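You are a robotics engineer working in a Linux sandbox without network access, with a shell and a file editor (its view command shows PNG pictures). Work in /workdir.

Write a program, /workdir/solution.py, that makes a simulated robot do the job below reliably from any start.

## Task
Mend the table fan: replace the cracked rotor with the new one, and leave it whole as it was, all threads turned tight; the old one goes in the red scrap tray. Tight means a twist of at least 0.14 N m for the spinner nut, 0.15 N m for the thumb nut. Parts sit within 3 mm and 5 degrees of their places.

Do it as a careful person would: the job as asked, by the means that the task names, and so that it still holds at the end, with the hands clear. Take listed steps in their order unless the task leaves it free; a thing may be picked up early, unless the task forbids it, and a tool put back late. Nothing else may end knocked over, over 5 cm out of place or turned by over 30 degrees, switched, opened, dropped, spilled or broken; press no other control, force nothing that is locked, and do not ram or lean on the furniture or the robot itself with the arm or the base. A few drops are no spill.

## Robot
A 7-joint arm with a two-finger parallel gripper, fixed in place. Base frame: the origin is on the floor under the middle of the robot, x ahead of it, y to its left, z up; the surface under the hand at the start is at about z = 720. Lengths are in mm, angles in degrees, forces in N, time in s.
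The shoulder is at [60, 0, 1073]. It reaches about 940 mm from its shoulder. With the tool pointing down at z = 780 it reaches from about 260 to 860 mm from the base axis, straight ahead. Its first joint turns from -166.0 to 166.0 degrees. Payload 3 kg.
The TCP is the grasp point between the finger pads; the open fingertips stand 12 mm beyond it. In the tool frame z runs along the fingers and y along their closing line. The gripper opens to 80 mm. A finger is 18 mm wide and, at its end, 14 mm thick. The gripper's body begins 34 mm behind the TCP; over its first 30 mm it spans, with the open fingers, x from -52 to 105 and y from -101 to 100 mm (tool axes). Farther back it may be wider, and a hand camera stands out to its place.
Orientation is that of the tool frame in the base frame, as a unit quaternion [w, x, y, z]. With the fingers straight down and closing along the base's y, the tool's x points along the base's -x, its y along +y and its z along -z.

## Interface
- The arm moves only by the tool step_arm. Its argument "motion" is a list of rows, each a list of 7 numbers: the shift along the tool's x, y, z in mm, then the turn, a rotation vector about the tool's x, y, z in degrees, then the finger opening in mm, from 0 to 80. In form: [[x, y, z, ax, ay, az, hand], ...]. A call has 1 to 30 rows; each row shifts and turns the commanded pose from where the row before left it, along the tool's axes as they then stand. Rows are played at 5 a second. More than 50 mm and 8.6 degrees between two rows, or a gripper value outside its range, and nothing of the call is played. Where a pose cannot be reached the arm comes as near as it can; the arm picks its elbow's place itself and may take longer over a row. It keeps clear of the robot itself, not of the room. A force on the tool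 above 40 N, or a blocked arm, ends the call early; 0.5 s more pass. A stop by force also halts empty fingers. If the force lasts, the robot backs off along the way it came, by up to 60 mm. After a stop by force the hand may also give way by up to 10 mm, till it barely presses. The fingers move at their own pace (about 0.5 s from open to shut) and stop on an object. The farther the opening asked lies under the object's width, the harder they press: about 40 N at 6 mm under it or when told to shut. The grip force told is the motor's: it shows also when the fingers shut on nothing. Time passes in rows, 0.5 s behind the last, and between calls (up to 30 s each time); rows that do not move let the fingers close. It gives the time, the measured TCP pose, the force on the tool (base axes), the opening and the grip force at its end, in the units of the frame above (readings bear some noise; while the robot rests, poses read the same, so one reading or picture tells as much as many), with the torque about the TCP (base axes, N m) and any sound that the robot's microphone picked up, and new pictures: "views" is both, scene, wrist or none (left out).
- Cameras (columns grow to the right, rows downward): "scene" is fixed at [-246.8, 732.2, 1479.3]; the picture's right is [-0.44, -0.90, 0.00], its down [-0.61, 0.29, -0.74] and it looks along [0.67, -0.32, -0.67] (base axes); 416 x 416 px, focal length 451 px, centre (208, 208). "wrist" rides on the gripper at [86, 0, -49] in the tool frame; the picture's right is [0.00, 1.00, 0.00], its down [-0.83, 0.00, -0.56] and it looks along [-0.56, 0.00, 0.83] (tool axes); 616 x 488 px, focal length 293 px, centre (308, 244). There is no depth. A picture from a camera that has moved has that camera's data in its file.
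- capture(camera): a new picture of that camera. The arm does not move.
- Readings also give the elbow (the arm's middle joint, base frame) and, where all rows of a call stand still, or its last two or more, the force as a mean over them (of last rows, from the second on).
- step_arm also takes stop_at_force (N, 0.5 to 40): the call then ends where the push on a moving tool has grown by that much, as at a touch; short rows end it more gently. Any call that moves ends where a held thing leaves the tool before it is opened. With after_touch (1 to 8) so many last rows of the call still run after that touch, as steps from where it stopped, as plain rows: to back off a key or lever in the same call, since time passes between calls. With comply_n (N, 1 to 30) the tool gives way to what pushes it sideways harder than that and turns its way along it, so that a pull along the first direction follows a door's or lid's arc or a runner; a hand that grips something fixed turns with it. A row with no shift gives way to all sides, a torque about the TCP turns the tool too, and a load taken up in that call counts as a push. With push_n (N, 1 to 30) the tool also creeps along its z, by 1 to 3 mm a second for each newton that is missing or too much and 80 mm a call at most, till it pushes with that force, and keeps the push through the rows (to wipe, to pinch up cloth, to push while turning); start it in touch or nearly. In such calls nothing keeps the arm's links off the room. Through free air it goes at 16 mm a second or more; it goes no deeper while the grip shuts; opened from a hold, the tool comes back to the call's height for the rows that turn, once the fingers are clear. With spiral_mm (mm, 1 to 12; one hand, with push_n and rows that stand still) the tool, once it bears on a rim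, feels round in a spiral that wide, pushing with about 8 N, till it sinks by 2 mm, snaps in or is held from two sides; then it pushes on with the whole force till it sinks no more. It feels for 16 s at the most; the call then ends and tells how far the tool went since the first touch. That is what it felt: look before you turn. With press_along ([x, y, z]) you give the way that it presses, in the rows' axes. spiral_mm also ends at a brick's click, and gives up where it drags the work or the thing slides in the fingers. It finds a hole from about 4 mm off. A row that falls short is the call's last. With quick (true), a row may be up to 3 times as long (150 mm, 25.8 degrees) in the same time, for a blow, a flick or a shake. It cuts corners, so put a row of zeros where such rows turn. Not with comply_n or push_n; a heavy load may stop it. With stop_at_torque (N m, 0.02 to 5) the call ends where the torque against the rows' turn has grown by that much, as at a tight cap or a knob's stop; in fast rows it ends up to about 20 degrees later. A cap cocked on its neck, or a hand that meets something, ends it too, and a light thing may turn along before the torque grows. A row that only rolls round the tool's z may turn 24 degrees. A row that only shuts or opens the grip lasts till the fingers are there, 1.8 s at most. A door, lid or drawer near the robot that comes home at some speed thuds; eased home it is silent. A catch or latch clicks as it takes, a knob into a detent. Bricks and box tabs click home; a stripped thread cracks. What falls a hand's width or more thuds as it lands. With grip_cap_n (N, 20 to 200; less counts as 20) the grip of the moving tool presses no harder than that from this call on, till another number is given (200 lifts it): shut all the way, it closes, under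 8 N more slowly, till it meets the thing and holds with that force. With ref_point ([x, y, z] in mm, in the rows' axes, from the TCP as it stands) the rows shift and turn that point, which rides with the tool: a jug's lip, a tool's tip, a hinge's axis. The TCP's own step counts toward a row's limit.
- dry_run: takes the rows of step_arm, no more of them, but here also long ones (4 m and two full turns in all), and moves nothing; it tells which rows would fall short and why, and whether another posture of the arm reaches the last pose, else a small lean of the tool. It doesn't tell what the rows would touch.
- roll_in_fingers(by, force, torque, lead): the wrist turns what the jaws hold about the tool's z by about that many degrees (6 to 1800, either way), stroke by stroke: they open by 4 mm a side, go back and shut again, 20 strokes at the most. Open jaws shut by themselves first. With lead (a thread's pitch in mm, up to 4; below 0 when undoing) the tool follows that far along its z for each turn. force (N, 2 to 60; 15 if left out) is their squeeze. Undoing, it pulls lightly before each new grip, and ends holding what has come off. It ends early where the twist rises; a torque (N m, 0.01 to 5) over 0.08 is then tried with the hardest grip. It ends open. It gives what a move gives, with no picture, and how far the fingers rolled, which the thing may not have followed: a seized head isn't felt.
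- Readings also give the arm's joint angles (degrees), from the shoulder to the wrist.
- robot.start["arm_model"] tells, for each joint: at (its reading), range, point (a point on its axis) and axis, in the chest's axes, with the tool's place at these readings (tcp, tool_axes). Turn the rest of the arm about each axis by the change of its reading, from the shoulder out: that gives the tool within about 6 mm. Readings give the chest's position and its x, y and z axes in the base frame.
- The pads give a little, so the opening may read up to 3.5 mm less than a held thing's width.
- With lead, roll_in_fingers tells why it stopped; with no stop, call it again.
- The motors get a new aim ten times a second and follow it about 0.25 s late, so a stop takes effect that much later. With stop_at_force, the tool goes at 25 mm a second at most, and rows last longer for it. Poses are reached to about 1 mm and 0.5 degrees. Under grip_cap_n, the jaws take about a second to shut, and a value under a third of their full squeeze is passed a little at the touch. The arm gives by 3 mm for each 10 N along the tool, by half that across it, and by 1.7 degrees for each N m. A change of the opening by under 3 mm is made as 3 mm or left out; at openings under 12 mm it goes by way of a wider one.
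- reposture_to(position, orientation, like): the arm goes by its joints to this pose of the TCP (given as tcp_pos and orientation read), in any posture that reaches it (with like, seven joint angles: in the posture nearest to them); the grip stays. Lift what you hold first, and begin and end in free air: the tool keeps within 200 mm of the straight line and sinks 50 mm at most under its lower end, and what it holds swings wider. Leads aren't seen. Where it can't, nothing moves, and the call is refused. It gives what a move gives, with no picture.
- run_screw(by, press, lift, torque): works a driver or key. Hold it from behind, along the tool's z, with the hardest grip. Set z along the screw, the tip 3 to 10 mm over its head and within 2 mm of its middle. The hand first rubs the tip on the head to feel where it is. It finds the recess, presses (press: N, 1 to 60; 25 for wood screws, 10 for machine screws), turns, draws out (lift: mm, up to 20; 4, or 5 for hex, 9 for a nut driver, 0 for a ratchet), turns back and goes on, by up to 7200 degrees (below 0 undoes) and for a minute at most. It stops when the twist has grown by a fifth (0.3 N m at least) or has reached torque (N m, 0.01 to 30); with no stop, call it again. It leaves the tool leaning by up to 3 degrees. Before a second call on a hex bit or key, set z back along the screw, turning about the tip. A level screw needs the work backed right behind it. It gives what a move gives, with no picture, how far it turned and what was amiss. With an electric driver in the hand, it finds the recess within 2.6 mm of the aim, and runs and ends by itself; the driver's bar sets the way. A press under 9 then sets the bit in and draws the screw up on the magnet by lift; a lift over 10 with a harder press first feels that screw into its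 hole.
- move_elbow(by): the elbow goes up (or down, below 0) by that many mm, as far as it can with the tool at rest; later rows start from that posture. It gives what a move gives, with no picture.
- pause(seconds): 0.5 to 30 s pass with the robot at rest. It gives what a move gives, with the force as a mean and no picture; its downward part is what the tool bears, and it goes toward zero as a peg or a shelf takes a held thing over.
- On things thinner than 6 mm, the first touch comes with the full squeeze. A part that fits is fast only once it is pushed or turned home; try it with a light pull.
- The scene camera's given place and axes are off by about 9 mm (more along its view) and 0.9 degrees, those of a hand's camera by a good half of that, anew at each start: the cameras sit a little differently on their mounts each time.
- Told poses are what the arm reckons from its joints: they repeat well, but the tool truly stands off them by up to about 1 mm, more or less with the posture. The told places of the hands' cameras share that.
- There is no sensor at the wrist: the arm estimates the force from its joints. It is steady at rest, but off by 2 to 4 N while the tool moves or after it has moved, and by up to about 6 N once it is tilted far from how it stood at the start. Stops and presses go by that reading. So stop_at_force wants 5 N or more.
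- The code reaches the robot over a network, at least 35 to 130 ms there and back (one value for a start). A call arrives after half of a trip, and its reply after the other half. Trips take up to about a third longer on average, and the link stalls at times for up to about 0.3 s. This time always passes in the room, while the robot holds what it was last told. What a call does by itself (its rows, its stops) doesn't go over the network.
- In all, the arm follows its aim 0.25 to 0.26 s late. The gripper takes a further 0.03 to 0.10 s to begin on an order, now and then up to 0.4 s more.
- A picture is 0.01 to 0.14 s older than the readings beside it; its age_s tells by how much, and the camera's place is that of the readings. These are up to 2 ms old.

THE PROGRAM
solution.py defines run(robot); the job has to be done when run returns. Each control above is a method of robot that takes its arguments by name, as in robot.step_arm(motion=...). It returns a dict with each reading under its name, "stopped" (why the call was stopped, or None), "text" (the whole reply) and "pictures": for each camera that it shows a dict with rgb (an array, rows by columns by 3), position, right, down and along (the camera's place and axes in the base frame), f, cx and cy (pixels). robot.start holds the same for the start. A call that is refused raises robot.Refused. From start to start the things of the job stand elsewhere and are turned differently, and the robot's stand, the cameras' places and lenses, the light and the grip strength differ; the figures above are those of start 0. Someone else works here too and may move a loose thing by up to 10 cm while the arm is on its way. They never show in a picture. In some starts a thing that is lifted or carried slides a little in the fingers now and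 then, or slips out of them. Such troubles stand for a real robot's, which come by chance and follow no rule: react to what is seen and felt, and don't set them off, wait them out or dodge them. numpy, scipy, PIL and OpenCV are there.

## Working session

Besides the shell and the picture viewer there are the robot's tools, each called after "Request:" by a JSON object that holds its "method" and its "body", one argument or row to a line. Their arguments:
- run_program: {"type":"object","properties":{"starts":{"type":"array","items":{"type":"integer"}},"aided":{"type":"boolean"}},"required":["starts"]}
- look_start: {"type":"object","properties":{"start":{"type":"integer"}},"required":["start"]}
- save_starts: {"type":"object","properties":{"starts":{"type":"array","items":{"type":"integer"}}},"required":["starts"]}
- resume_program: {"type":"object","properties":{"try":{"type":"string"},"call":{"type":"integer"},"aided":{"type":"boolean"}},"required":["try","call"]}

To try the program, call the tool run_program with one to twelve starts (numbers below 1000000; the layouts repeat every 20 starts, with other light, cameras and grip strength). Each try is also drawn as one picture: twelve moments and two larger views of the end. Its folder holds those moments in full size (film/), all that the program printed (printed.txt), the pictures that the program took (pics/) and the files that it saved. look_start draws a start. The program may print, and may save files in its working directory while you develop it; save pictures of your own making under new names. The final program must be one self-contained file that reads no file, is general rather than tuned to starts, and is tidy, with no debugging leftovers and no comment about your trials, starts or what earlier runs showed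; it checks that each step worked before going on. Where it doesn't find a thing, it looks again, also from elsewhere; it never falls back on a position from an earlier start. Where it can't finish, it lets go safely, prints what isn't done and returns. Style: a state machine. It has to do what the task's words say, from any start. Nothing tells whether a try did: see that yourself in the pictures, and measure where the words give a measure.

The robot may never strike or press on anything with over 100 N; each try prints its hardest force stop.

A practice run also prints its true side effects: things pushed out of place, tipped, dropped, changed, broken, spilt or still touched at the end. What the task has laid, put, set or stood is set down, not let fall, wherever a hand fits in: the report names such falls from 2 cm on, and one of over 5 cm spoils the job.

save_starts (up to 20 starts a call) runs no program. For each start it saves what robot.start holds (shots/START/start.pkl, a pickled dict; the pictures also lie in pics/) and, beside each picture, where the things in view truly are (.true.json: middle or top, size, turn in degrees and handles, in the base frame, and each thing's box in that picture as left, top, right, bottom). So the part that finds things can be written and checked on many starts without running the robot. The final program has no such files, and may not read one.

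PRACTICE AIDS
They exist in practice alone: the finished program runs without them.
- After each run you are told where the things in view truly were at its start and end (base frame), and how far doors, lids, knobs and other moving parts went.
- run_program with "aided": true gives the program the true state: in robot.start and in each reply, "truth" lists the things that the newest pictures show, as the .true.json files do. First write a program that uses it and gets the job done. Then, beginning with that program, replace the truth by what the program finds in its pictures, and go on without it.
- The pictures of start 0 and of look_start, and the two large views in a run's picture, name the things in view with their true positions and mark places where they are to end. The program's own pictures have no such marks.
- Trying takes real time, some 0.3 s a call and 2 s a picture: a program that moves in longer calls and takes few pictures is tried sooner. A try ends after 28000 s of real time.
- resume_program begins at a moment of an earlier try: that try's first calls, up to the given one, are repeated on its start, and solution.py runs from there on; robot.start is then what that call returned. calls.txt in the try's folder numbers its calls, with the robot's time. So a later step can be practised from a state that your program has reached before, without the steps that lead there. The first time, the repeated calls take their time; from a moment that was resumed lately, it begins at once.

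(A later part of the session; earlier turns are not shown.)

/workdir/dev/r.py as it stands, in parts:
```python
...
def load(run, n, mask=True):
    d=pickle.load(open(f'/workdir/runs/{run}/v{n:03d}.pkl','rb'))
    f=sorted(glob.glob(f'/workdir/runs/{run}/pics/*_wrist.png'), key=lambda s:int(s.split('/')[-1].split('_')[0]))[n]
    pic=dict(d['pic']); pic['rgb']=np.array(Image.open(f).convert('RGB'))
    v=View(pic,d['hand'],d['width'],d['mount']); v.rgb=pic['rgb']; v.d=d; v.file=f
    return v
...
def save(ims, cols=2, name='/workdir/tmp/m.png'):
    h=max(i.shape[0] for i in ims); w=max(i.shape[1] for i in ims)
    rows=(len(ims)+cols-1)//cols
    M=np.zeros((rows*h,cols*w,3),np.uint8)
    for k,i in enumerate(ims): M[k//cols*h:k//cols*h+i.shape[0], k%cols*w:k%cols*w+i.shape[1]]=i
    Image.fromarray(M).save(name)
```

```bash
cd /workdir; cat src/a_base.py | sed -n 1,330p
```

```text
"""Mend the table fan: swap its cracked rotor for the new one and close it up tight.

All parts are found with the wrist camera, by fitting their known outlines to the
edges in a picture. A pose is (x, y, z, tilt about x, tilt about y, yaw) in mm and
degrees. A part's origin is the middle of its underside; the fan's is the middle of
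its housing's rim, with x toward a stud; the hand's is the TCP, with z up along the
fingers and x the way the camera looks.
"""
from contextlib import suppress
from dataclasses import dataclass
from enum import Enum, auto
from typing import Callable, Optional

import cv2
import numpy as np
from scipy.ndimage import map_coordinates
from scipy.optimize import least_squares
from scipy.spatial.transform import Rotation

# The robot.
SHOULDER = np.array([60.0, 0.0])
TABLE_Z = 720.0         # as told; measured when the camera is calibrated
EASY_REACH = 770.0      # from the shoulder's axis, with the fingers upright at the table
FINGER_TIP = 9.9        # where the pads are seen to end beyond the TCP

# The fan.
RIM_HEIGHT = 135.0      # housing's rim over the table
FAN_RADIUS = 130.0      # over its lugs and pivots
FAN_TOP = 40.0          # grille's knob over the rim
STUD_CIRCLE = 114.0
NUT_SEAT = 4.5          # over the rim
TRAY_FLOOR = 4.0
TRAY_SIDE = 222.0

UP = np.array([0.0, 0.0, 1.0])
ORIGIN = np.zeros(6)
FLIP = np.diag([-1.0, 1.0, -1.0])   # between the hand's axes and the tool's


class Trouble(Exception):
    """A step cannot be finished."""


class Slipped(Trouble):
    """The part has left the fingers."""


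# --------------------------------------------------------------------- poses

def unit(v):
    return v / np.maximum(np.linalg.norm(v, axis=-1, keepdims=True), 1e-9)


def radial(degrees):
    a = np.radians(degrees)
    return np.stack([np.cos(a), np.sin(a), np.zeros_like(a)], -1)


def wrap(angle, period=360.0):
    return (angle + period / 2) % period - period / 2


def nearest(angle, to, period):
    return to + wrap(angle - to, period)


def heading(v):
    return np.degrees(np.arctan2(v[1], v[0]))


def bearing(place):
    return heading(place[:2] - SHOULDER)


def apart(a, b):
    return np.linalg.norm(np.asarray(a)[..., :2] - np.asarray(b)[..., :2], axis=-1)


def upright(place, z, yaw=0.0):
    return np.array([place[0], place[1], z, 0.0, 0.0, yaw])


def raised(pose, dz):
    return pose + [0, 0, dz, 0, 0, 0]


def tilt_of(pose):
    return np.hypot(pose[3], pose[4])


def turn(yaw):
    c, s = np.cos(np.radians(yaw)), np.sin(np.radians(yaw))
    return np.array([[c, -s, 0], [s, c, 0], [0, 0, 1]])


def axes_of(pose):
    return cv2.Rodrigues(np.radians([pose[3], pose[4], 0.0]))[0] @ turn(pose[5])


def pose_of(origin, axes, near_yaw):
    yaw = heading([axes[0, 0] + axes[1, 1], axes[1, 0] - axes[0, 1]])
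    tilt = Rotation.from_matrix(axes @ turn(-yaw)).as_rotvec(degrees=True)
    return np.r_[origin, tilt[:2], nearest(yaw, near_yaw, 360)]


def points_of(pose, points):
    return pose[:3] + np.asarray(points) @ axes_of(pose).T


def compose(a, b):
    return pose_of(points_of(a, b[:3]), axes_of(a) @ axes_of(b), a[5] + b[5])


def invert(pose):
    back = axes_of(pose).T
    return pose_of(-back @ pose[:3], back, -pose[5])


def relative(frame, pose):
    return compose(invert(frame), pose)


# ------------------------------------------------------------------ outlines
# An outline is a function of the eye's place in the part's axes. It gives a list
# of (points, tangents, cue): the cue falls from the left of a tangent to its right.

CUES = {
    "white": (0.0, 0.3, 0.7),
    "light": (0.33, 0.34, 0.33),
    "dark": (-0.33, -0.34, -0.33),
    "black": (-1.2, -0.5, 0.0),
    "teal": (-1.0, 0.5, 0.5),
    "red": (0.7, -0.7, 0.0),
    "yellow": (0.1, 0.9, -0.8),
}


def arc(radius, z, angles, cue, centre=(0, 0, 0), way=1):
    out = radial(angles)
    points = centre + out * np.reshape(radius, (-1, 1)) + UP * np.reshape(z, (-1, 1))
    return points, way * np.cross(UP, out), cue


def line(a, b, count, cue, way=1):
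    a, b = np.asarray(a, float), np.asarray(b, float)
    return np.linspace(a, b, count), np.tile(way * unit(b - a), (count, 1)), cue


def rod(eye, points, tangents, radius, cue):
    side = radius * unit(np.cross(tangents, eye - points))
    return np.r_[points + side, points - side], np.r_[tangents, -tangents], cue


def near_side(eye, radius):
    """Middle and half width, in degrees, of the side of an upright cylinder that the eye sees."""
    return heading(eye), np.degrees(np.arccos(min(1.0, radius / np.hypot(*eye[:2]))))


def flanks(eye, radius, low, high, cue):
    middle, half = near_side(eye, radius)
    feet = [(way, radius * radial(middle + way * half)) for way in (1, -1)]
    return [line(foot + UP * low, foot + UP * high, 6, cue, way) for way, foot in feet]


def rim_angles(eye):
    """Angles round the rim between the studs, and where its outer wall faces the eye."""
    angles = np.arange(0.0, 360.0, 3.0)
    angles = angles[abs(wrap(angles, 120)) > 9]
    return angles, radial(angles) @ eye > 101


def grille_rim(eye):
    angles, wall = rim_angles(eye)
    return [arc(np.where(wall, 101.4, 101.8), np.where(wall, -0.7, 5.65), angles, "white")]


def grille_outline(eye):
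    spokes = np.arange(24) * 15.0
    out = radial(spokes)
    steep = out[apart(out * 85, eye) < 1.1 * eye[2]]
    edges = grille_rim(eye) + [rod(eye, *arc(59.8, 19.55, spokes + 7.5, "")[:2], 1.24, "white")]
    for wires, radii, z70, slope in ((steep, (89, 85, 81), 21.95, -0.641),
                                     (out, (70, 66, 54, 48), 19.05, -0.055)):
        points = np.concatenate([wires * r + UP * (z70 + slope * (r - 70)) for r in radii])
        edges.append(rod(eye, points, np.tile(unit(wires + UP * slope), (len(radii), 1)), 1.28, "white"))
    return edges


def eyelet_outline(eye):
    edges = []
    for angle in (0.0, 120.0, 240.0):
        centre = STUD_CIRCLE * radial(angle)
        round_it = angle + np.linspace(-110, 110, 15)
        wall = radial(round_it) @ (eye - centre) > 11
        edges.append(arc(11.0, np.where(wall, 0.0, 4.0), round_it, "white", centre))
    return edges


def housing_outline(eye):
    angles, wall = rim_angles(eye)
    edges = [arc(100.3, 0, angles[~wall], "teal"), arc(100.3, 0, angles[wall], "light"),
             arc(95.3, 0, np.arange(0.0, 360.0, 3.0), "light", way=-1)]
    return edges + lug_outline(eye)


def lug_outline(eye):
    edges = []
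    for out in radial(np.array([0.0, 120.0, 240.0])):
        for way in (1, -1):
            side = way * np.cross(UP, out)
            inner, z = (109, -7.5) if eye @ side > 9 else (104, -2.0)
            ends = [out * r + side * 9.15 + UP * z for r in (inner, 115)]
            points, tangents, cue = line(*ends, 12, "teal", -way)
            edges.append((points + 1.4 * unit(np.cross(tangents, eye - points)), tangents, cue))
    return edges


def nut_outline(eye):
    middle, half = near_side(eye, 11.0)
    shoulders = np.r_[np.linspace(45, half, 4), np.linspace(-half, -45, 4)]
    return flanks(eye, 11.0, 5, 14, "dark") + [
        arc(11.0, 15.0, middle + np.linspace(half, 360 - half, 25), "dark"),
        arc(11.0, 4.3, middle + shoulders, "dark"),
        arc(8.5, 0.0, middle + np.linspace(-35, 35, 9), "dark"),
        arc(3.05, 14.45, np.arange(0.0, 360.0, 20.0), "dark")]


def seated_nuts_outline(eye):
    seats = STUD_CIRCLE * radial(np.array([0.0, 120.0, 240.0])) + UP * NUT_SEAT
    return [(points + seat, tangents, cue) for seat in seats
            for points, tangents, cue in nut_outline(eye - seat)]


def stud_outline(eye):
    """The end of a stud, from its nut's seat."""
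    middle, half = near_side(eye, 3.0)
    return flanks(eye, 3.0, 3.5, 6.0, "dark") + [arc(3.0, 6.5, middle + np.linspace(half, 360 - half, 15), "dark")]


def spinner_outline(eye):
    middle, half = near_side(eye, 15.4)
    return flanks(eye, 15.4, 1, 11, "black") + [
        arc(15.4, 0.25, middle + np.linspace(-half, half, 31), "black"),
        arc(15.1, 15.6, middle + np.linspace(135, 225, 15), "dark")]


BLADE = np.array([[36.3, -22.6, 4.1], [59.2, -30.2, 4.0], [69.8, -27.3, 5.4],
                  [84.1, -10.8, 10.0], [87.2, 2.5, 13.2], [83.2, 16.0, 16.9],
                  [69.7, 27.5, 21.5], [62.2, 26.9, 22.9], [40.5, 13.5, 23.0]])

ROTOR_HULLS = [np.r_[BLADE * [1.05, 1.1, 1], [[12, -16, 2], [12, 16, 24]]] @ turn(72 * k).T for k in range(5)]
ROTOR_HULLS.append(np.concatenate([23 * radial(np.arange(12) * 30.0) + UP * z for z in (0, 38)]))


def rotor_outline(cue):
    steps = np.diff(BLADE, axis=0)
    points = np.concatenate([BLADE[:-1] + share * steps for share in (0.25, 0.5, 0.75)])
    tangents = np.tile(unit(steps), (3, 1))
    points, tangents = (np.concatenate([v @ turn(72 * k).T for k in range(5)]) for v in (points, tangents))

    def outline(eye):
        at_hub_top = points + (eye - points) * ((34 - points[:, 2]) / (eye[2] - points[:, 2]))[:, None]
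        seen = apart(at_hub_top, ORIGIN) > 24
        return [(points[seen], tangents[seen], cue), arc(4.25, 37.3, np.arange(0.0, 360.0, 15.0), "dark")]
    return outline


def tray_outline(eye):
    edges = []
    for out in radial(np.arange(4) * 90.0):
        wall = eye @ out > 108 + 0.07 * eye[2]
        middle = out * 108 + UP * 1.7 if wall else out * 110.5 + UP * 33.5
        side = 90 * np.cross(UP, out)
        edges.append(line(middle - side, middle + side, 20, "red"))
    return edges


def pad_outline(opening):
    def outline(_eye):
        edges = []
        for way in (1, -1):
            y = way * (opening / 2 + np.array([2.5, 7.5, 9.35]))
            edges.append(line((-9, y[0], -FINGER_TIP), (-9, y[1], -FINGER_TIP), 8, "dark", -way))
            edges.append(line((-9, y[2], -7), (-9, y[2], 4), 8, "dark", -way))
        return edges
    return outline


# A blot is a rough top view for the first search: 1 where the cue is high, -1 where it is low.

def band(r, low, high):
    return ((r >= low) & (r < high)).astype(float)


def disc_blot(radius):
    return lambda r, _a: band(r, 0, radius) - band(r, radius + 8, radius + 14)


def grille_blot(r, _a):
    return band(r, 94, 102) - band(r, 84, 91) - band(r, 105, 111)


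def housing_blot(r, _a):
    return band(r, 88, 99) - band(r, 102, 112)


def rotor_blot(r, a):
    off = abs(wrap(a, 72))
    return (band(r, 0, 20) + band(r, 40, 80) * (band(off, 0, 16) - band(off, 29, 37))
            - band(r, 93, 101) / 2)


def tray_blot(r, a):
    depth = r * np.cos(np.radians(wrap(a, 90)))
    return band(depth, 90, 108) - band(depth, 115, 133)


@dataclass(frozen=True)
class Look:
    """What a thing looks like."""
    outline: Callable
    blot: Callable
    cue: str
    level: float        # height of the blot over the thing's origin
    size: float         # half width of the blot
    period: float = 0   # the turn that repeats the blot; 0 for a round one


NUT_LOOK = Look(nut_outline, disc_blot(10), "dark", 8, 26)
SPINNER_LOOK = Look(spinner_outline, disc_blot(15), "dark", 9, 30)
```

```bash
cd /workdir/dev; cat > y1.py <<'E'
from r import *
ims=[]
for n in (77,78,79,81,84,85,86,87,92):
    v=load('011_start114',n)
    im=cv2.resize(v.rgb,None,fx=2,fy=2,interpolation=cv2.INTER_CUBIC)[2*130:2*380,2*170:2*450].copy()
    cv2.putText(im,str(n),(10,30),0,1,(255,0,0),2)
    ims.append(im)
save(ims,3)
E
python3 y1.py
```

```text
(no output)
```

View /workdir/tmp/m.png

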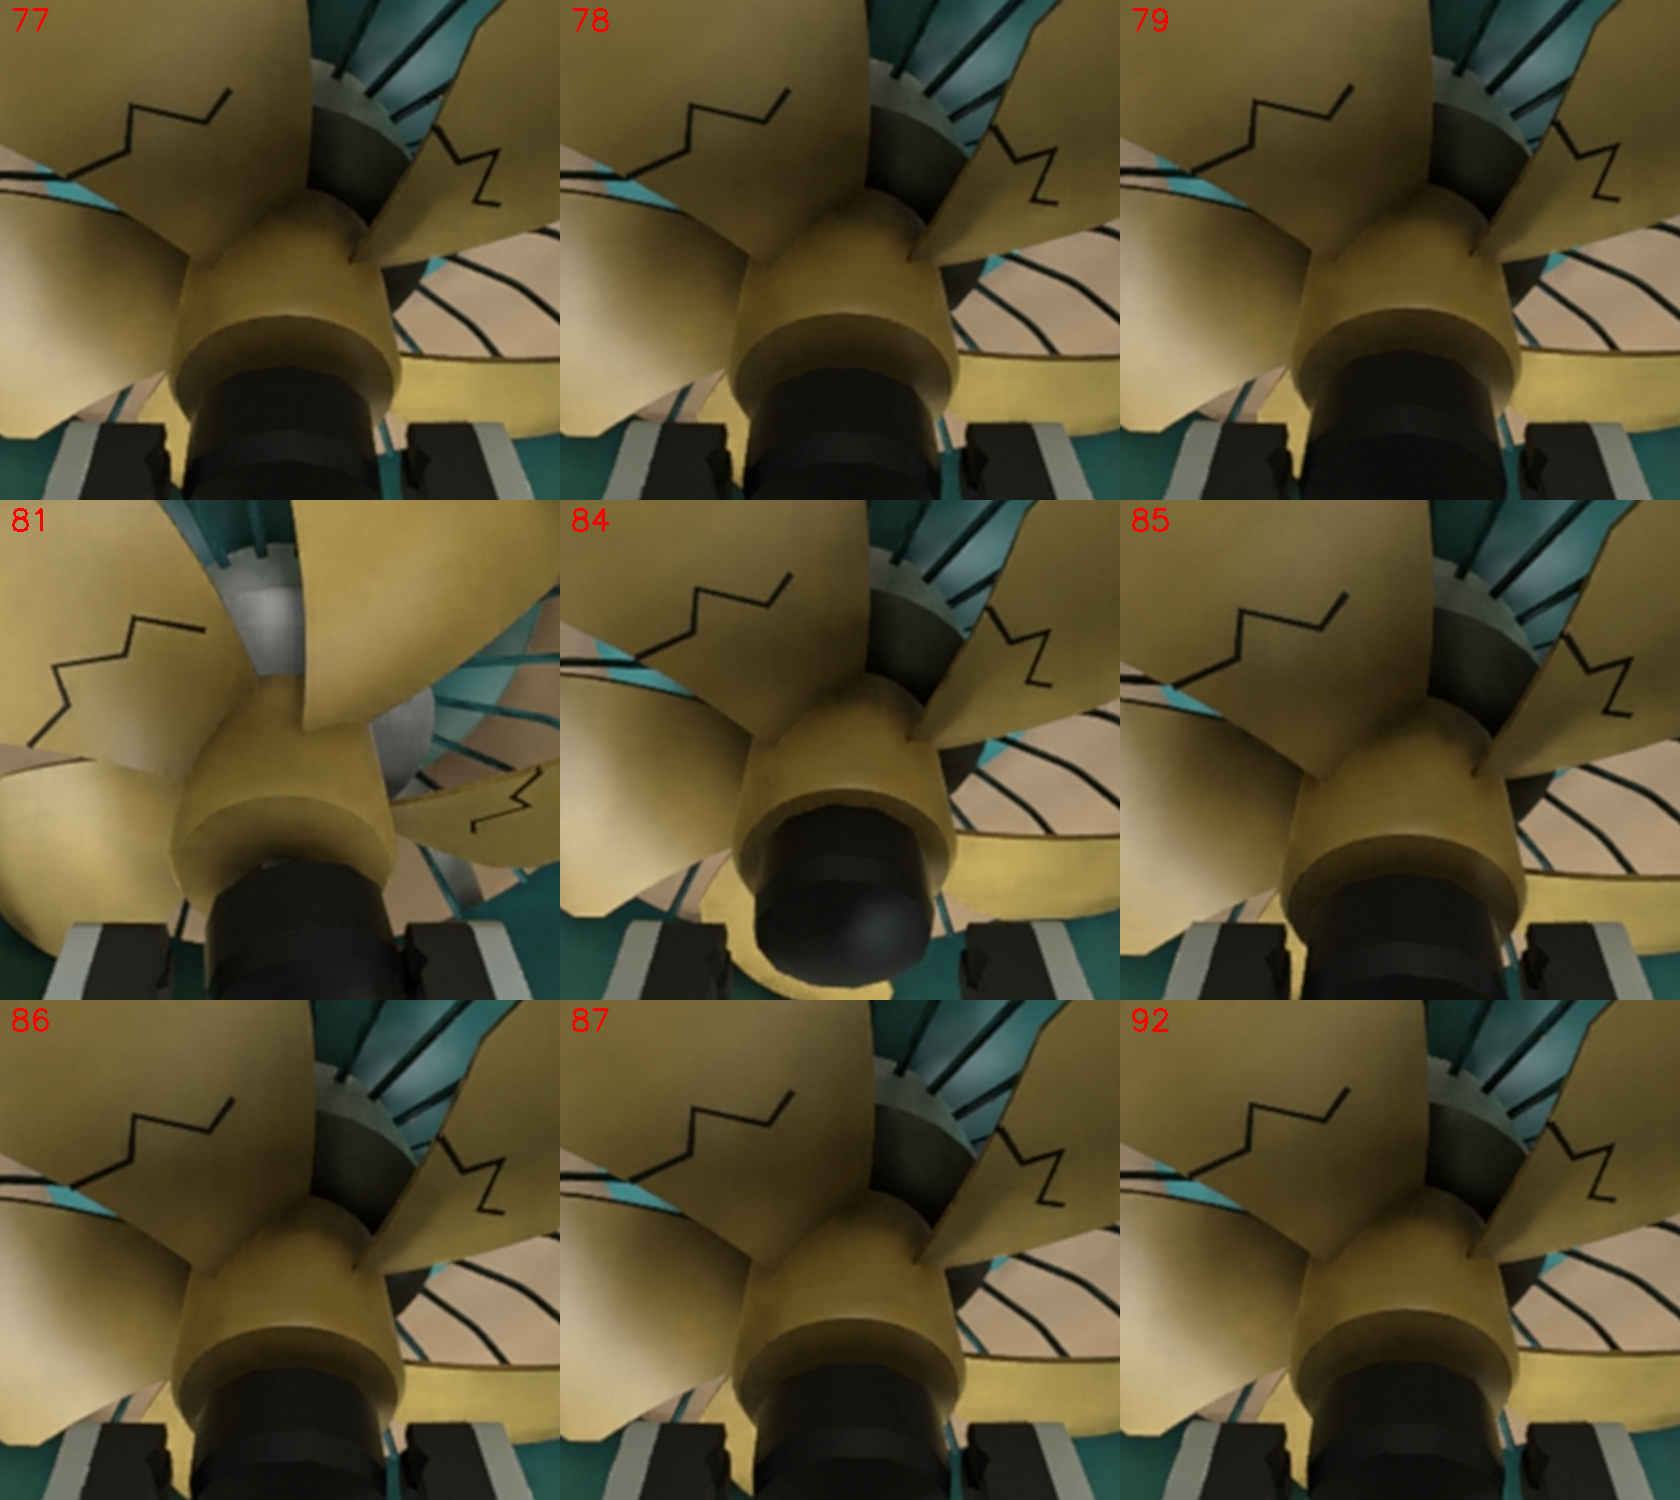

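```bash
cd /workdir; awk '/^PUT_ON.*spinner/{p=1} /^PICK_UP.*grille/{if(p) exit} p' runs/011_start114/log.txt | grep -v 'fit [bf]' | cut -c1-190; for s in 101 102 107 108 109 110 111 112 113 114 117 118; do echo -n "$s: "; awk '/^[A-Z_]+ #/{ if(st!="" && w!="") printf("%s[%s] ", st, w); st=substr($1,1,3); if($4!="spinner") st=""; w=""} /= rise_on/{w=w" "$3} END{print ""}' runs/011_start$s/log.txt; done
```

```text
PUT_ON #338 rt2991 spinner nut HAND > FAN
  #339 747s 16r [378.2 409.0 930.8   0.3  -0.0 217.0] F [-1.3 -0.3 -1.2] Tz0.36 w30.6 ff42.6  
  #340 747s LOOK125 [378.1 409.2 930.9   0.3  -0.0 217.4] F [-0.7  0.0 -1.5] Tz0.4 w30.6 ff42.7  
  #341 750s 11rf [377.6 408.8 881.9   0.1  -0.1 216.8] F [-0.3 -1.1  1.0] Tz0.39 w30.6 ff42.7  
  #342 751s LOOK126 [377.5 408.7 881.9   0.1  -0.1 216.8] F [-0.4 -1.1  1.1] Tz0.39 w30.6 ff43.6  
  #343 754s 9rf [377.3 408.4 871.0   0.3  -0.0 217.3] F [-0.3 -1.4  0.6] Tz0.39 w30.4 ff43.1  STOP stopped in row 9: the force on the tool changed by as much as was asked; th
  #344 754s LOOK127 [377.3 408.4 871.0   0.3  -0.0 217.3] F [-0.2 -1.2  0.2] Tz0.4 w30.4 ff42.7  
SCREW_ON #344 rt3041 spinner nut HAND > FAN
  #345 760s 22rt [378.0 408.6 870.3  -0.2  -0.1 217.4] F [ 1.2 -0.8 -0.2] Tz0.27 w39.3 ff0.0  
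  #346 761s LOOK128 [377.9 408.8 870.4  -0.1   0.1 217.1] F [ 1.0 -0.5 -0.4] Tz0.26 w39.3 ff0.1  
    = rise_on_thread 6.60
  #347 762s 1rf [376.9 408.3 868.8   0.2  -0.2 217.6] F [ 0.8  0.0 -0.1] Tz0.41 w39.3 ff0.0  
  #348 767s 22rt [377.3 408.9 868.1  -0.0  -0.3 217.9] F [-1.3 -0.5 -0.4] Tz0.3 w39.0 ff0.0  
  #349 768s LOOK129 [377.3 408.8 868.1  -0.0  -0.3 217.4] F [-0.5 -0.4 -0.4] Tz0.37 w39.0 ff0.0  
    = rise_on_thread 5.70
  #350 774s 22rt [377.7 408.4 867.0   0.3  -0.0 218.0] F [-0.3 -0.5 -0.7] Tz0.34 w39.3 ff0.0  
  #351 774s LOOK130 [377.4 408.6 866.8   0.1  -0.1 217.4] F [ 0.1 -0.7 -0.8] Tz0.25 w39.3 ff0.0  
    = rise_on_thread 4.94
  #352 782s 22rt [376.9 409.3 866.3  -0.1  -0.1 217.9] F [ 0.7 -0.8 -0.4] Tz0.56 w39.0 ff0.1  STOP stopped in row 22: the torque grew by the amount asked; the commanded pose 
  #353 783s 1r [377.0 409.3 866.3  -0.1  -0.1 217.9] F [ 0.5 -0.9 -0.4] Tz0.55 w39.0 ff0.1  
  #354 784s LOOK131 [377.0 409.2 866.3  -0.1  -0.1 217.9] F [ 0.7 -1.0 -0.4] Tz0.57 w39.0 ff0.1  
    = rise_on_thread 4.12
  #355 789s 22rt [376.8 409.3 865.5   0.2  -0.4 218.6] F [-1.0 -0.8 -1.5] Tz0.27 w39.1 ff0.2  
  #356 790s LOOK132 [376.9 409.2 865.6   0.1  -0.3 218.1] F [-1.5 -0.5 -1.4] Tz0.23 w39.1 ff0.1  
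    = rise_on_thread 3.35
  #357 792s 22rt [377.7 407.5 864.9  -0.1  -0.2 152.5] F [-1.3  0.9 -0.6] Tz0.44 w31.0 ff42.1  STOP stopped in row 5: the torque grew by the amount asked; the commanded pose i
  #358 793s 1r [377.7 407.5 864.9  -0.1  -0.1 152.3] F [-0.9  0.4 -0.6] Tz0.42 w39.0 ff0.0  
  #359 794s LOOK133 [377.7 407.5 864.9  -0.1  -0.1 152.3] F [-0.9  0.3 -0.7] Tz0.43 w39.0 ff0.1  
    = rise_on_thread 3.17
  #360 797s 9rf [378.1 407.5 866.3  -0.1  -0.0 217.0] F [ 0.2 -1.0 -0.6] Tz0.42 w39.0 ff0.1  
  #361 803s 22rt [377.2 408.2 864.6   0.0   0.0 217.4] F [-0.7 -1.4 -0.4] Tz0.34 w38.6 ff0.0  
  #362 803s LOOK134 [377.3 408.1 864.6   0.0   0.0 216.8] F [-0.2 -1.5 -0.7] Tz0.43 w38.6 ff0.1  
    = rise_on_thread 2.41
  #363 809s 22rt [377.8 407.7 864.1  -0.1  -0.3 217.6] F [-0.5 -0.2 -1.5] Tz0.22 w38.8 ff0.0  
  #364 810s LOOK135 [377.9 407.6 864.0  -0.1  -0.3 217.1] F [-0.6  0.3 -1.0] Tz0.22 w38.8 ff0.1  
    = rise_on_thread 1.68
  #365 812s 22rt [377.5 408.2 864.0  -0.1  -0.0 199.1] F [ 0.4 -0.5 -0.8] Tz0.36 w30.2 ff42.0  STOP stopped in row 3: the torque grew by the amount asked; the commanded pose i
  #366 813s 1r [377.6 408.2 864.0  -0.2  -0.2 199.1] F [ 0.4 -0.8 -1.2] Tz0.32 w39.3 ff0.1  
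  #367 813s LOOK136 [377.5 408.2 864.0  -0.2  -0.2 199.1] F [ 0.7 -1.0 -1.1] Tz0.32 w39.3 ff0.1  
    = rise_on_thread 1.71
  #368 815s 3rf [377.2 408.4 864.1   0.1   0.0 217.4] F [-0.5 -0.7 -0.4] Tz0.26 w39.3 ff0.0  
  #369 822s 22rt [376.7 408.4 863.3   0.2   0.2 217.8] F [-0.1 -1.2 -0.7] Tz0.21 w39.0 ff0.0  
  #370 823s LOOK137 [376.8 408.2 863.1   0.1   0.3 217.2] F [ 0.0 -1.0 -0.5] Tz0.22 w39.0 ff0.1  
    = rise_on_thread 0.72
  #371 826s 22rt [376.9 407.8 862.8   0.0  -0.2  90.2] F [ 0.5  0.8 -1.5] Tz0.43 w30.2 ff41.0  STOP stopped in row 8: the torque grew by the amount asked; the commanded pose i
  #372 827s 1r [376.9 407.8 862.8   0.0  -0.2  90.2] F [ 0.3  0.3 -1.8] Tz0.4 w39.3 ff0.0  
  #373 828s LOOK138 [376.9 407.8 862.8   0.0  -0.2  90.2] F [ 0.3  0.5 -2.0] Tz0.4 w39.3 ff0.1  
    = rise_on_thread 0.22
TIGHTEN #373 rt3317 spinner nut THREAD > FAN
  #374 830s 4rf [376.9 408.1 864.2  -0.0  -0.3 119.3] F [ 0.4 -1.1 -0.3] Tz0.26 w39.3 ff0.1  
  #375 830s 1r [376.8 408.1 864.4   0.1  -0.3 119.3] F [ 0.3 -1.0 -0.2] Tz0.27 w30.2 ff42.8  
  #376 833s 10rt [376.9 408.1 864.3   0.1  -0.2  79.6] F [-0.2 -0.6 -0.7] Tz0.16 w30.2 ff43.1  
  #377 834s 1r [376.9 408.0 864.2   0.2   0.1  79.6] F [-0.6  0.1 -1.3] Tz0.33 w39.1 ff0.1  
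  #378 836s 3rf [376.4 407.7 863.1  -0.3  -0.2  97.0] F [-0.9  1.2 -0.4] Tz0.49 w39.1 ff0.0  
    = wrench -0.17
  #379 836s LOOK139 [376.5 407.8 863.3  -0.3  -0.2  96.9] F [-0.9  1.0 -0.3] Tz0.49 w39.1 ff0.1  
    = rise_on_thread 0.02
  #380 838s 3rf [376.9 407.7 864.8   0.1   0.2 119.3] F [-0.8 -0.6 -1.2] Tz0.18 w39.1 ff0.1  
  #381 839s 1r [376.8 408.0 864.6   0.1   0.2 119.3] F [ 0.1 -0.6 -1.2] Tz0.25 w30.2 ff42.9  
  #382 843s 10rt [376.8 408.0 864.5   0.2   0.1  82.9] F [ 0.0 -0.9 -1.0] Tz0.2 w30.2 ff42.9  STOP stopped in row 10: the torque grew by the amount asked; the commanded pose 
  #383 844s 3r [376.9 408.2 864.5   0.3   0.2  75.2] F [ 0.9  0.0 -0.9] Tz0.89 w30.2 ff42.7  
  #384 845s 1r [376.9 408.2 864.5   0.3   0.2  74.2] F [-0.2  0.0 -0.5] Tz0.41 w39.1 ff0.0  
  #385 846s 3rf [377.0 408.4 862.8  -0.1  -0.2  97.3] F [-0.7 -1.0 -0.3] Tz0.61 w39.1 ff0.1  
    = wrench 0.48
  #386 847s LOOK140 [376.9 408.3 862.9  -0.1  -0.2  97.1] F [-0.9 -0.9 -0.3] Tz0.61 w39.1 ff0.1  
    = rise_on_thread -0.00
  #387 848s 3rf [377.2 408.6 864.4  -0.4   0.1 119.3] F [ 0.2 -0.3 -0.1] Tz0.37 w39.1 ff0.1  
  #388 850s 1r [376.8 408.3 864.2  -0.4   0.1 119.2] F [ 1.1 -0.4  0.4] Tz0.46 w30.2 ff43.6  
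  #389 850s 10rt [376.7 408.4 864.5  -0.1  -0.1 115.1] F [-0.5  0.3 -0.5] Tz0.21 w30.0 ff43.1  STOP stopped in row 3: the torque grew by the amount asked; the commanded pose i
  #390 852s 3r [376.7 408.7 864.5  -0.2  -0.0 107.1] F [ 0.7 -0.7 -2.2] Tz0.87 w30.2 ff42.6  
  #391 853s 1r [376.6 408.7 864.4  -0.2  -0.0 106.6] F [ 0.0 -0.8 -1.8] Tz0.49 w39.3 ff0.0  
  #392 854s 2rf [376.9 408.1 862.5   0.1   0.2  97.1] F [ 0.0 -1.1 -0.4] Tz0.65 w39.3 ff0.0  
    = wrench 0.38
  #393 854s LOOK141 [377.1 408.0 862.7   0.2   0.3  97.2] F [-0.3 -1.1 -0.4] Tz0.61 w39.3 ff0.2  
    = rise_on_thread -0.06
CHOOSE #393 rt3416 spinner nut FAN > FAN
101: UNS[ -0.03 1.32 2.02 2.61 3.22 3.97 4.73 5.56 6.36 7.15 7.22] SCR[ 6.56 6.11 5.08 4.27 3.38 2.69 1.94 1.21 0.39] TIG[ 0.36 0.17 0.21] 
102: UNS[ -0.02 0.86 1.61 2.47 3.30 4.10 4.88 5.69 6.46 7.31 7.43] SCR[ 6.58 5.73 4.93 4.15 3.41 2.54 1.75 1.15 0.84] TIG[ 0.72 0.52 0.36 0.30 0.15 -0.03 -0.01] 
107: UNS[ 0.04 0.92 1.73 2.54 3.28 4.10 4.90 5.79 6.51 7.36 7.61] SCR[ 6.61 5.86 5.03 4.18 3.36 2.56 1.77 0.92 0.26] TIG[ 0.05 -0.10 -0.05] 
108: UNS[ -0.00 0.76 1.65 2.43 3.24 3.99 4.77 5.66 6.46 7.26 7.54] SCR[ 6.62 6.41 5.59 4.76 3.97 3.23 2.51 1.61 0.69 -0.05] TIG[ -0.12 -0.14] 
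109: UNS[ 0.06 0.80 1.57 2.34 3.25 3.98 4.82 5.62 6.42 7.22 7.33] SCR[ 6.53 5.81 4.95 4.16 3.73 3.05 2.26 1.45 0.67 -0.15] TIG[ 0.00 -0.00] 
110: UNS[ 0.02 0.81 1.67 2.49 3.23 4.04 4.88 5.75 6.53 7.29 7.03] SCR[ 6.50 6.41 5.60 5.33 4.54 3.70 2.87 2.79 1.98 1.16 1.13] TIG[ 0.73 0.65 0.40 0.37 0.21 0.03 -0.05 -0.18 -0.18] 
111: UNS[ 0.20 0.83 1.60 2.42 3.24 4.10 4.95 5.73 6.54 7.41 7.53] SCR[ 6.53 5.83 5.04 4.24 3.58 2.71 1.94 1.49 0.74 0.24] TIG[ 0.05 -0.06] 
112: UNS[ 0.28 1.13 1.81 2.38 3.11 3.94 4.74 5.60 6.42 7.37 7.27] SCR[ 6.60 5.75 4.90 4.10 3.56 3.56 2.72 1.93 1.32 0.42 0.38] TIG[ 0.11 0.14] 
113: UNS[ -0.05 0.72 1.57 2.37 3.11 3.90 4.71 5.54 6.37 7.18 7.43] SCR[ 6.57 5.84 5.00 4.16 3.40 2.65 1.85 1.03 0.25] TIG[ -0.09 -0.15 -0.13] 
114: UNS[ 0.11 0.87 1.64 2.41 3.30 4.10 4.88 5.68 6.56 7.41 5.16] UNS[ 10.04 -0.26 4.16 4.91 5.71] UNS[ 5.52 6.47 7.26 7.35] SCR[ 6.60 5.70 4.94 4.12 3.35 3.17 2.41 1.68 1.71 0.72 0.22] TIG[ 0.02 -0.00 -0.06] 
117: UNS[ -0.07 0.84 1.58 2.36 3.14 3.93 4.76 5.62 6.39 7.15 7.12] SCR[ 6.63 5.69 4.94 4.15 3.45 2.63 1.77 0.98 0.15] TIG[ -0.14 -0.19] 
118: UNS[ 0.01 0.88 1.71 2.42 3.25 4.00 4.87 5.68 6.49 7.27 7.23] SCR[ 6.60 5.80 4.88 4.15 3.96 3.80 2.97 2.19 1.34 0.52 -0.09] TIG[ -0.08 -0.09] 
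```

```bash
cd /workdir; for p in "102 467" "110 247" "111 272"; do set -- $p; echo "=== $1"; n=$(grep -n "^  #$2 " runs/011_start$1/log.txt | head -1 | cut -d: -f1); sed -n "$((n-14)),$((n+34))p" runs/011_start$1/log.txt | grep -v 'fit best' | cut -c1-175; done
```

```text
=== 102
PICK_UP #457 rt4326 thumb nut TABLE > FAN
  #458 964s 1r [407.2 505.2 924.3   0.3  -0.0 164.7] F [ 0.7  0.5 -0.1] Tz0.12 w28.9 ff0.0  
  #459 968s 17r [395.9 680.5 923.1  -0.2   0.2  28.5] F [-0.1 -0.7  0.8] Tz0.06 w38.9 ff0.0  
  #460 969s LOOK164 [395.8 680.4 923.2  -0.1   0.2  28.7] F [ 0.5 -0.8  1.6] Tz0.08 w38.9 ff0.0  
      fit follow nut [395.3 680.9 720.2   0.0   0.0 208.5] 0.96
  #461 970s 3r [395.3 681.5 790.1  -0.1  -0.1  28.7] F [-0.6  0.1 -0.5] Tz0.0 w38.9 ff0.2  
  #462 971s LOOK165 [395.4 681.4 790.3  -0.1  -0.1  28.7] F [-0.1  0.5 -0.3] Tz0.0 w38.9 ff0.1  
      fit follow nut [395.6 681.2 720.3   0.0   0.0 208.5] 0.97
  #463 974s 11rf [394.9 681.1 736.7  -0.2  -0.1  28.7] F [0.8 0.8 1.1] Tz0.18 w38.9 ff0.1  
  #464 975s LOOK166 [395.0 681.1 736.9  -0.1  -0.1  28.7] F [0.8 1.0 1.1] Tz0.19 w38.9 ff0.0  
      fit follow nut [395.3 681.0 720.6   0.0   0.0 208.5] 0.96
  #465 976s 1r [395.0 681.1 736.5  -0.1  -0.1  28.7] F [ 0.9 -0.4  0.2] Tz0.14 w20.7 ff41.5  
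  #466 976s LOOK167 [395.0 681.2 736.6  -0.1  -0.1  28.7] F [ 1.1 -0.5  0.4] Tz0.15 w20.7 ff40.6  
      fit pick_up nut [  0.1  -0.0 -15.4   0.1   0.1 179.8] 0.95
  #467 978s 5r [396.4 681.0 929.1  -0.1  -0.1  28.7] F [-0.7  1.3  1.0] Tz0.16 w0.0 ff31.7  STOP stopped in row 5: the held thing left the tool; the commanded pose is now t he
!! pick_up: Slipped the part has slipped out of the fingers
BACK_OFF #467 rt4376 thumb nut UNKNOWN > FAN
  #468 979s 1r [396.5 681.0 929.2  -0.1  -0.1  28.7] F [-0.6  1.3  0.7] Tz0.16 w29.0 ff0.0  
CHOOSE #468 rt4378 thumb nut UNKNOWN > FAN
SEARCH #468 rt4378 thumb nut UNKNOWN > FAN
  #469 981s 5r [374.7 636.3 923.6   0.1  -0.1  64.1] F [0.9 0.9 0.4] Tz-0.1 w60.1 ff0.0  
  #470 981s LOOK168 [374.5 636.3 923.7   0.0   0.0  63.8] F [0.4 0.9 0.6] Tz-0.07 w60.1 ff0.0  
      find dark [(array([394.9, 680.0, 720.1,  -0.0,   0.0,   0.0]), 1.0)]
  #471 984s 2r [322.9 659.6 923.5  -0.0  -0.2  68.3] F [ 1.3 -0.2  0.7] Tz0.04 w60.1 ff0.0  
  #472 984s LOOK169 [322.4 659.8 923.5   0.0   0.0  68.3] F [1.2 0.2 0.5] Tz0.03 w60.1 ff0.1  
      fit truly_there nut [394.7 679.8 720.1  -0.0   0.0   0.0] 1.00
  #473 986s 3r [423.1 609.9 923.6  -0.1   0.1  59.3] F [ 0.6 -0.3  0.0] Tz0.02 w60.1 ff0.2  
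  #474 986s LOOK170 [423.2 610.0 923.8  -0.1  -0.1  59.3] F [1.0 0.0 1.2] Tz-0.02 w60.1 ff0.1  
      fit truly_there nut [394.8 680.1 720.1  -0.0   0.0   0.0] 1.00
CHOOSE #474 rt4399 thumb nut TABLE > FAN
PICK_UP #474 rt4399 thumb nut TABLE > FAN
  #475 988s 4r [395.2 680.0 923.4  -0.3   0.1  28.5] F [ 1.7 -0.4  1.5] Tz0.08 w39.0 ff0.1  
  #476 989s LOOK171 [394.8 680.1 923.9  -0.1   0.2  28.6] F [ 0.2 -0.5  0.7] Tz0.07 w39.0 ff0.2  
      fit follow nut [394.9 679.7 720.1   0.0   0.0   0.0] 0.92
  #477 990s 3r [394.9 679.6 790.1   0.2   0.1  28.6] F [-0.1  0.4  0.3] Tz-0.03 w39.0 ff0.0  
  #478 991s LOOK172 [395.1 679.7 790.5   0.2   0.1  28.6] F [0.0 0.4 0.9] Tz-0.03 w39.0 ff0.0  
      fit follow nut [394.9 680.4 720.3   0.0   0.0   0.0] 0.99
  #479 994s 11rf [395.2 680.7 737.3  -0.1  -0.1  29.1] F [0.4 0.5 0.7] Tz-0.01 w39.0 ff0.0  
  #480 994s LOOK173 [395.2 680.7 736.2  -0.1  -0.1  29.1] F [ 0.7 -0.5  0.5] Tz-0.06 w39.0 ff0.0  
      fit follow nut [394.5 679.8 720.6   0.0   0.0   0.0] 0.93
  #481 996s 1r [395.2 680.7 736.2  -0.1  -0.1  29.1] F [ 0.8 -0.4  0.6] Tz-0.06 w20.7 ff41.1  
  #482 996s LOOK174 [395.2 680.7 736.2  -0.1  -0.1  29.1] F [ 0.6 -0.6  0.8] Tz-0.06 w20.7 ff41.1  
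      fit pick_up nut [ -1.1  -0.1 -15.6   0.1   0.1 -29.1] 0.95
  #483 998s 5r [394.9 680.6 929.7  -0.2  -0.2  29.1] F [ 0.6  0.4 -0.7] Tz0.15 w20.7 ff41.3  
  #484 999s LOOK175 [395.0 681.0 929.8  -0.1  -0.1  29.1] F [0.3 1.6 0.1] Tz0.16 w20.7 ff41.1  
CHOOSE #484 rt4443 thumb nut HAND > FAN
PUT_ON #484 rt4443 thumb nut HAND > FAN
=== 110
CHOOSE #238 rt2575 spinner nut TABLE > TABLE
PICK_UP #238 rt2575 cracked rotor FAN > TRAY
  #239 588s 3r [410.6 175.2 924.5  -0.2  -0.0 111.3] F [ 1.2  0.0 -0.2] Tz-0.17 w45.0 ff0.3  
  #240 590s 6r [374.1 407.2 924.1  -0.3  -0.0  97.5] F [ 0.2 -1.9 -0.9] Tz-0.14 w57.9 ff0.2  
  #241 590s LOOK86 [375.0 406.7 924.3  -0.2  -0.0  97.5] F [-0.2 -1.5 -0.8] Tz-0.16 w57.9 ff0.1  
      fit follow_fan housing [375.7 406.4 855.2  -0.1  -0.0  47.1] 0.96
      find yellow [(array([375.3, 406.1, 808.6,   0.2,  -0.0,  38.8]), 0.87)]
  #242 594s 16rf [375.0 407.1 846.0  -0.2  -0.0  97.5] F [-0.1 -0.4  1.6] Tz-0.01 w57.9 ff0.0  
  #243 595s LOOK87 [375.0 407.0 846.2  -0.2  -0.0  97.5] F [ 0.0 -0.3  1.6] Tz-0.01 w57.9 ff0.2  
      fit follow  [375.8 406.2 808.2   0.2  -0.0  38.8] 0.67
  #244 597s 1r [375.4 406.9 846.2  -0.2  -0.1  97.4] F [ 2.7 -0.4  0.5] Tz-0.06 w41.4 ff40.1  
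  #245 598s LOOK88 [375.4 406.9 846.2  -0.2  -0.1  97.4] F [ 2.7 -0.5  0.7] Tz-0.07 w41.4 ff39.8  
      fit pick_up  [ -0.2  -0.1 -38.0  -0.1  -0.4 -60.4] 0.64
  #246 600s 4rf [375.7 407.0 850.4  -0.1  -0.1  97.4] F [ 2.7 -0.9 -2.4] Tz-0.15 w41.4 ff39.5  
  #247 601s 11rf [375.4 405.8 862.6  -0.2  -0.0  97.4] F [ 2.3 -0.9 -1.5] Tz-0.14 w7.2 ff40.0  STOP stopped in row 4: the held thing left the tool; the commanded pose is now t
!! pick_up: Slipped the part has slipped out of the fingers
BACK_OFF #247 rt2627 cracked rotor UNKNOWN > TRAY
  #248 602s 1r [375.5 406.0 864.0  -0.2  -0.2  97.4] F [ 1.3 -0.6 -1.4] Tz-0.09 w50.1 ff0.1  
  #249 604s 5rf [375.4 406.3 888.5  -0.1  -0.1  97.4] F [ 0.1 -1.5 -1.1] Tz-0.03 w50.1 ff0.0  
  #250 604s 1r [375.5 406.1 924.6  -0.1  -0.1  97.4] F [ 0.4 -1.4 -2.4] Tz-0.01 w50.1 ff0.0  
CHOOSE #250 rt2637 cracked rotor UNKNOWN > TRAY
SEARCH #250 rt2637 cracked rotor UNKNOWN > TRAY
  #251 605s LOOK89 [375.2 406.3 924.5  -0.2  -0.2  97.4] F [ 0.2 -1.7 -2.5] Tz-0.02 w60.0 ff0.1  
      fit follow_fan housing [375.1 405.9 855.2  -0.1  -0.0  47.3] 0.99
      fit locate_on_fan  [375.3 405.5 806.5  -0.8  -0.4  97.3] 0.15
CHOOSE #251 rt2641 cracked rotor FAN > TRAY
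PICK_UP #251 rt2641 cracked rotor FAN > TRAY
  #252 607s LOOK90 [375.2 406.3 924.5  -0.2  -0.2  97.4] F [ 0.1 -1.6 -2.4] Tz-0.03 w57.0 ff0.1  
      fit follow_fan housing [375.1 405.9 855.2  -0.1  -0.0  47.3] 0.98
      find yellow [(array([375.2, 405.7, 808.8,   0.1,   0.0,  36.2]), 0.83)]
  #253 611s 16rf [375.6 406.4 846.2  -0.2  -0.2  97.5] F [-0.6 -1.2  1.2] Tz-0.07 w57.0 ff0.1  
  #254 612s LOOK91 [375.6 406.2 846.3  -0.2  -0.2  97.4] F [-0.6 -1.3  1.0] Tz-0.07 w57.0 ff0.1  
      fit follow  [375.4 405.8 808.5   0.1   0.0  36.1] 0.61
  #255 613s 1r [375.7 406.3 846.3  -0.2  -0.2  97.4] F [-0.6 -1.1  1.0] Tz-0.08 w41.4 ff39.6  
  #256 614s LOOK92 [375.7 406.3 846.3  -0.2  -0.2  97.4] F [-0.6 -1.1  1.1] Tz-0.08 w41.4 ff40.5  
      fit pick_up  [ -0.4   0.2 -37.8   0.2  -0.2 -61.3] 0.59
  #257 616s 4rf [375.9 405.9 850.4  -0.2  -0.2  97.4] F [-0.4 -0.7 -1.9] Tz-0.12 w41.4 ff40.5  
  #258 618s 11rf [375.0 406.1 901.7  -0.1  -0.1  97.5] F [-0.7  0.9 -2.3] Tz-0.14 w41.4 ff39.9  
  #259 620s 2r [374.6 405.5 952.5  -0.2  -0.0  97.4] F [-0.5 -0.1 -2.5] Tz-0.14 w41.4 ff40.2  
  #260 620s LOOK93 [374.6 405.9 952.3  -0.2  -0.2  97.4] F [-0.3  0.0 -2.8] Tz-0.14 w41.4 ff40.4  
CHOOSE #260 rt2708 cracked rotor HAND > TRAY
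SET_DOWN #260 rt2708 cracked rotor HAND > TRAY
  #261 623s 10r [658.8 202.3 951.4  -0.1   0.3  18.6] F [-0.7  2.0 -1.1] Tz-0.06 w41.4 ff39.7  
  #262 624s 1r [657.3 202.6 953.6  -0.0   0.2  18.9] F [ 0.4  1.1 -1.9] Tz-0.12 w41.4 ff40.5  
  #263 626s 4r [658.8 202.1 817.4  -0.3  -0.1  18.8] F [-1.0  0.0 -0.4] Tz-0.08 w41.4 ff39.9  
  #264 626s LOOK94 [658.5 201.7 817.2  -0.4   0.1  18.8] F [-0.8  0.1 -0.7] Tz-0.09 w41.4 ff40.5  
=== 111
PICK_UP #262 rt2608 new rotor TABLE > FAN
  #263 608s 3r [620.0 232.2 925.6   0.1   0.1  22.6] F [-1.4 -0.2  1.3] Tz-0.09 w55.5 ff0.1  
  #264 612s 13r [122.6 522.9 923.0  -0.2  -0.3  44.9] F [-0.4 -0.1  1.2] Tz0.02 w59.7 ff0.0  
  #265 612s LOOK94 [123.5 522.7 923.2   0.1  -0.2  45.0] F [ 0.1 -0.4  0.8] Tz0.16 w59.7 ff0.0  
      fit follow  [122.7 523.2 721.1   0.0  -0.0  38.7] 1.00
  #266 614s 3r [121.6 522.7 791.5  -0.1   0.3  45.0] F [0.0 1.5 3.1] Tz0.07 w59.7 ff0.1  
  #267 614s LOOK95 [121.9 522.5 790.5  -0.1   0.2  45.0] F [-0.7  0.5  2.8] Tz0.08 w59.7 ff0.2  
      fit follow  [122.7 523.2 720.7   0.0  -0.0  38.6] 0.96
  #268 616s 7rf [122.6 523.6 760.0  -0.1   0.2  45.0] F [-1.1 -1.5  0.9] Tz0.02 w59.7 ff0.0  
  #269 617s LOOK96 [122.9 523.5 760.2  -0.1   0.2  45.0] F [-1.1 -1.5  0.9] Tz0.02 w59.7 ff0.0  
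      fit follow  [122.8 523.2 720.3   0.0  -0.0  38.6] 0.96
  #270 619s 1r [122.8 523.5 760.1  -0.1   0.2  45.0] F [-1.0 -1.6  0.9] Tz0.03 w43.5 ff32.3  
  #271 619s LOOK97 [122.8 523.5 760.1  -0.1   0.2  45.0] F [-1.1 -1.6  0.9] Tz0.03 w43.5 ff31.9  
      fit pick_up  [ -0.2   0.4 -39.7   0.1  -0.2  -6.4] 0.95
  #272 621s 5r [122.6 523.5 937.2  -0.1   0.1  45.0] F [0.7 1.3 1.8] Tz0.03 w0.0 ff25.4  STOP stopped in row 5: the held thing left the tool; the commanded pose is now t
!! pick_up: Slipped the part has slipped out of the fingers
BACK_OFF #272 rt2653 new rotor UNKNOWN > FAN
  #273 622s 1r [122.2 523.8 937.6  -0.1   0.1  45.1] F [0.4 1.9 2.6] Tz-0.04 w49.5 ff0.1  
CHOOSE #273 rt2656 new rotor UNKNOWN > FAN
SEARCH #273 rt2656 new rotor UNKNOWN > FAN
  #274 623s 2r [122.4 523.6 983.8  -0.1   0.1  45.1] F [0.5 1.6 1.2] Tz-0.09 w59.7 ff0.0  
  #275 625s 5r [118.7 494.2 984.6  -0.1   0.2  83.2] F [0.3 0.6 2.9] Tz0.14 w59.7 ff0.0  
  #276 626s LOOK98 [118.8 494.4 984.8  -0.1   0.1  82.9] F [0.5 0.6 3.1] Tz0.1 w59.7 ff0.1  
      find white [(array([139.9, 504.0, 722.1,   0.3,   0.1,  46.2]), 1.0), (array([139.8, 504.0, 722.2,   0.3,   0.1,  46.2]), 1.0), (array([139.9, 504.0, 722.1,   0.3,   0.1
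  #277 627s 2r [ 79.3 482.9 925.3   0.2  -0.0  88.1] F [-0.2  0.3  1.4] Tz0.1 w59.7 ff0.0  
  #278 628s LOOK99 [ 79.3 482.6 925.1   0.0   0.0  88.1] F [0.2 0.5 1.5] Tz0.18 w59.7 ff0.0  
      fit truly_there  [139.8 503.8 722.1   0.3   0.1  46.2] 1.00
  #279 629s 3r [191.0 465.3 924.8   0.0   0.3  74.0] F [-0.4 -0.4  1.6] Tz-0.02 w59.7 ff0.0  
  #280 630s LOOK100 [191.1 465.3 924.7   0.0   0.2  74.1] F [ 0.1 -0.5  1.6] Tz-0.07 w59.7 ff0.0  
      fit truly_there  [140.6 504.0 722.1   0.3   0.1  46.2] 1.00
CHOOSE #280 rt2679 new rotor TABLE > FAN
PICK_UP #280 rt2679 new rotor TABLE > FAN
  #281 632s 9r [139.6 504.2 924.9  -0.3  -0.2   6.2] F [0.3 0.9 0.5] Tz0.0 w59.7 ff0.0  
  #282 633s LOOK101 [139.8 504.2 924.9  -0.2  -0.2   6.4] F [0.1 0.9 0.5] Tz-0.02 w59.7 ff0.0  
      fit follow  [139.3 504.8 722.0   0.0   0.0  46.2] 1.00
  #283 634s 3r [138.8 505.7 792.3   0.2  -0.2   5.8] F [0.9 1.1 2.5] Tz0.05 w59.7 ff0.1  
  #284 635s LOOK102 [139.0 504.8 791.8   0.2  -0.2   5.8] F [0.9 0.5 1.9] Tz-0.01 w59.7 ff0.1  
      fit follow  [139.6 504.7 721.0   0.0   0.0  46.2] 0.96
  #285 637s 7rf [140.5 506.0 758.7   0.2   0.4   5.8] F [0.5 1.1 1.9] Tz-0.09 w59.7 ff0.1  
  #286 638s LOOK103 [140.7 505.9 758.8   0.2   0.4   5.8] F [0.6 1.1 1.9] Tz-0.09 w59.7 ff0.1  
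      fit follow  [139.7 504.6 720.3   0.0   0.0  46.2] 0.95
  #287 639s 1rf [139.4 503.9 758.1  -0.3  -0.2   5.8] F [0.1 1.8 1.5] Tz-0.04 w59.7 ff0.2  
  #288 640s 1r [139.4 503.8 758.1  -0.3  -0.2   5.8] F [0.1 1.9 1.3] Tz-0.07 w42.6 ff32.0  
  #289 641s LOOK104 [139.4 503.8 758.1  -0.3  -0.2   5.8] F [0.2 1.8 1.4] Tz-0.06 w42.6 ff31.9  
      fit pick_up  [  0.4   0.1 -37.9   0.3   0.3  40.4] 0.97
  #290 643s 5r [138.8 503.7 952.8  -0.3  -0.2   5.8] F [-0.6  0.7  0.2] Tz0.0 w42.6 ff32.1  
  #291 644s LOOK105 [138.9 503.8 952.8  -0.3  -0.2   5.8] F [-0.3  0.7  0.4] Tz-0.04 w42.6 ff32.0  
```

```bash
cd /workdir; for s in 101 102 107 108 109 110 111 112 113 114 117 118; do grep -h 'STOP' runs/011_start$s/log.txt | grep -v 'torque grew' | grep -v 'changed by as much' | sed "s/^/$s/" | cut -c1-210; done; echo; for s in 101 102 107 108 109 110 111 112 113 114 117 118; do echo "$s spirals $(grep -c 'rn/m' runs/011_start$s/log.txt) $(grep '^!!' runs/011_start$s/log.txt | tr '\n' ';') sounds: $(grep -ihE 'sound|heard' runs/011_start$s/log.txt | sed 's/.*ff[0-9.]* *//' | sort | uniq -c | tr '\n' ';' | cut -c1-300)"; done
```

```text
102  #64 168s 9rf [269.4 546.2 737.3  -0.1  -0.2 164.7] F [-0.8  0.4  1.6] Tz0.01 w20.7 ff41.1  STOP stopped in row 7: the force on the tool passed its limit at 40 N (the readi
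102  #467 978s 5r [396.4 681.0 929.1  -0.1  -0.1  28.7] F [-0.7  1.3  1.0] Tz0.16 w0.0 ff31.7  STOP stopped in row 5: the held thing left the tool; the commanded pose is now t heard: thud
110  #247 601s 11rf [375.4 405.8 862.6  -0.2  -0.0  97.4] F [ 2.3 -0.9 -1.5] Tz-0.14 w7.2 ff40.0  STOP stopped in row 4: the held thing left the tool; the commanded pose is now t
111  #272 621s 5r [122.6 523.5 937.2  -0.1   0.1  45.0] F [0.7 1.3 1.8] Tz0.03 w0.0 ff25.4  STOP stopped in row 5: the held thing left the tool; the commanded pose is now t
113  #565 1156s 2rn/m [493.5 447.0 882.0   0.2  -0.5  92.1] F [-0.4  0.6 -0.2] Tz0.19 w20.8 ff37.1  STOP stopped in row 2: it sank and bears again, or is held from two sides; the c

101 spirals 0  sounds: 
102 spirals 0 !! pick_up: Slipped the part has slipped out of the fingers; sounds:       1 STOP stopped in row 5: the held thing left the tool; the commanded pose is now t heard: thud;
107 spirals 0 !! pick_up: Trouble the grille is not seen where it was; sounds: 
108 spirals 0  sounds: 
109 spirals 0  sounds: 
110 spirals 0 !! pick_up: Slipped the part has slipped out of the fingers; sounds: 
111 spirals 0 !! pick_up: Slipped the part has slipped out of the fingers; sounds: 
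112 spirals 0  sounds: 
113 spirals 1  sounds: 
114 spirals 0 !! unscrew: Trouble the spinner nut does not come up;!! unscrew: Trouble the spinner nut does not come up; sounds: 
117 spirals 0  sounds: 
118 spirals 0  sounds: 
```

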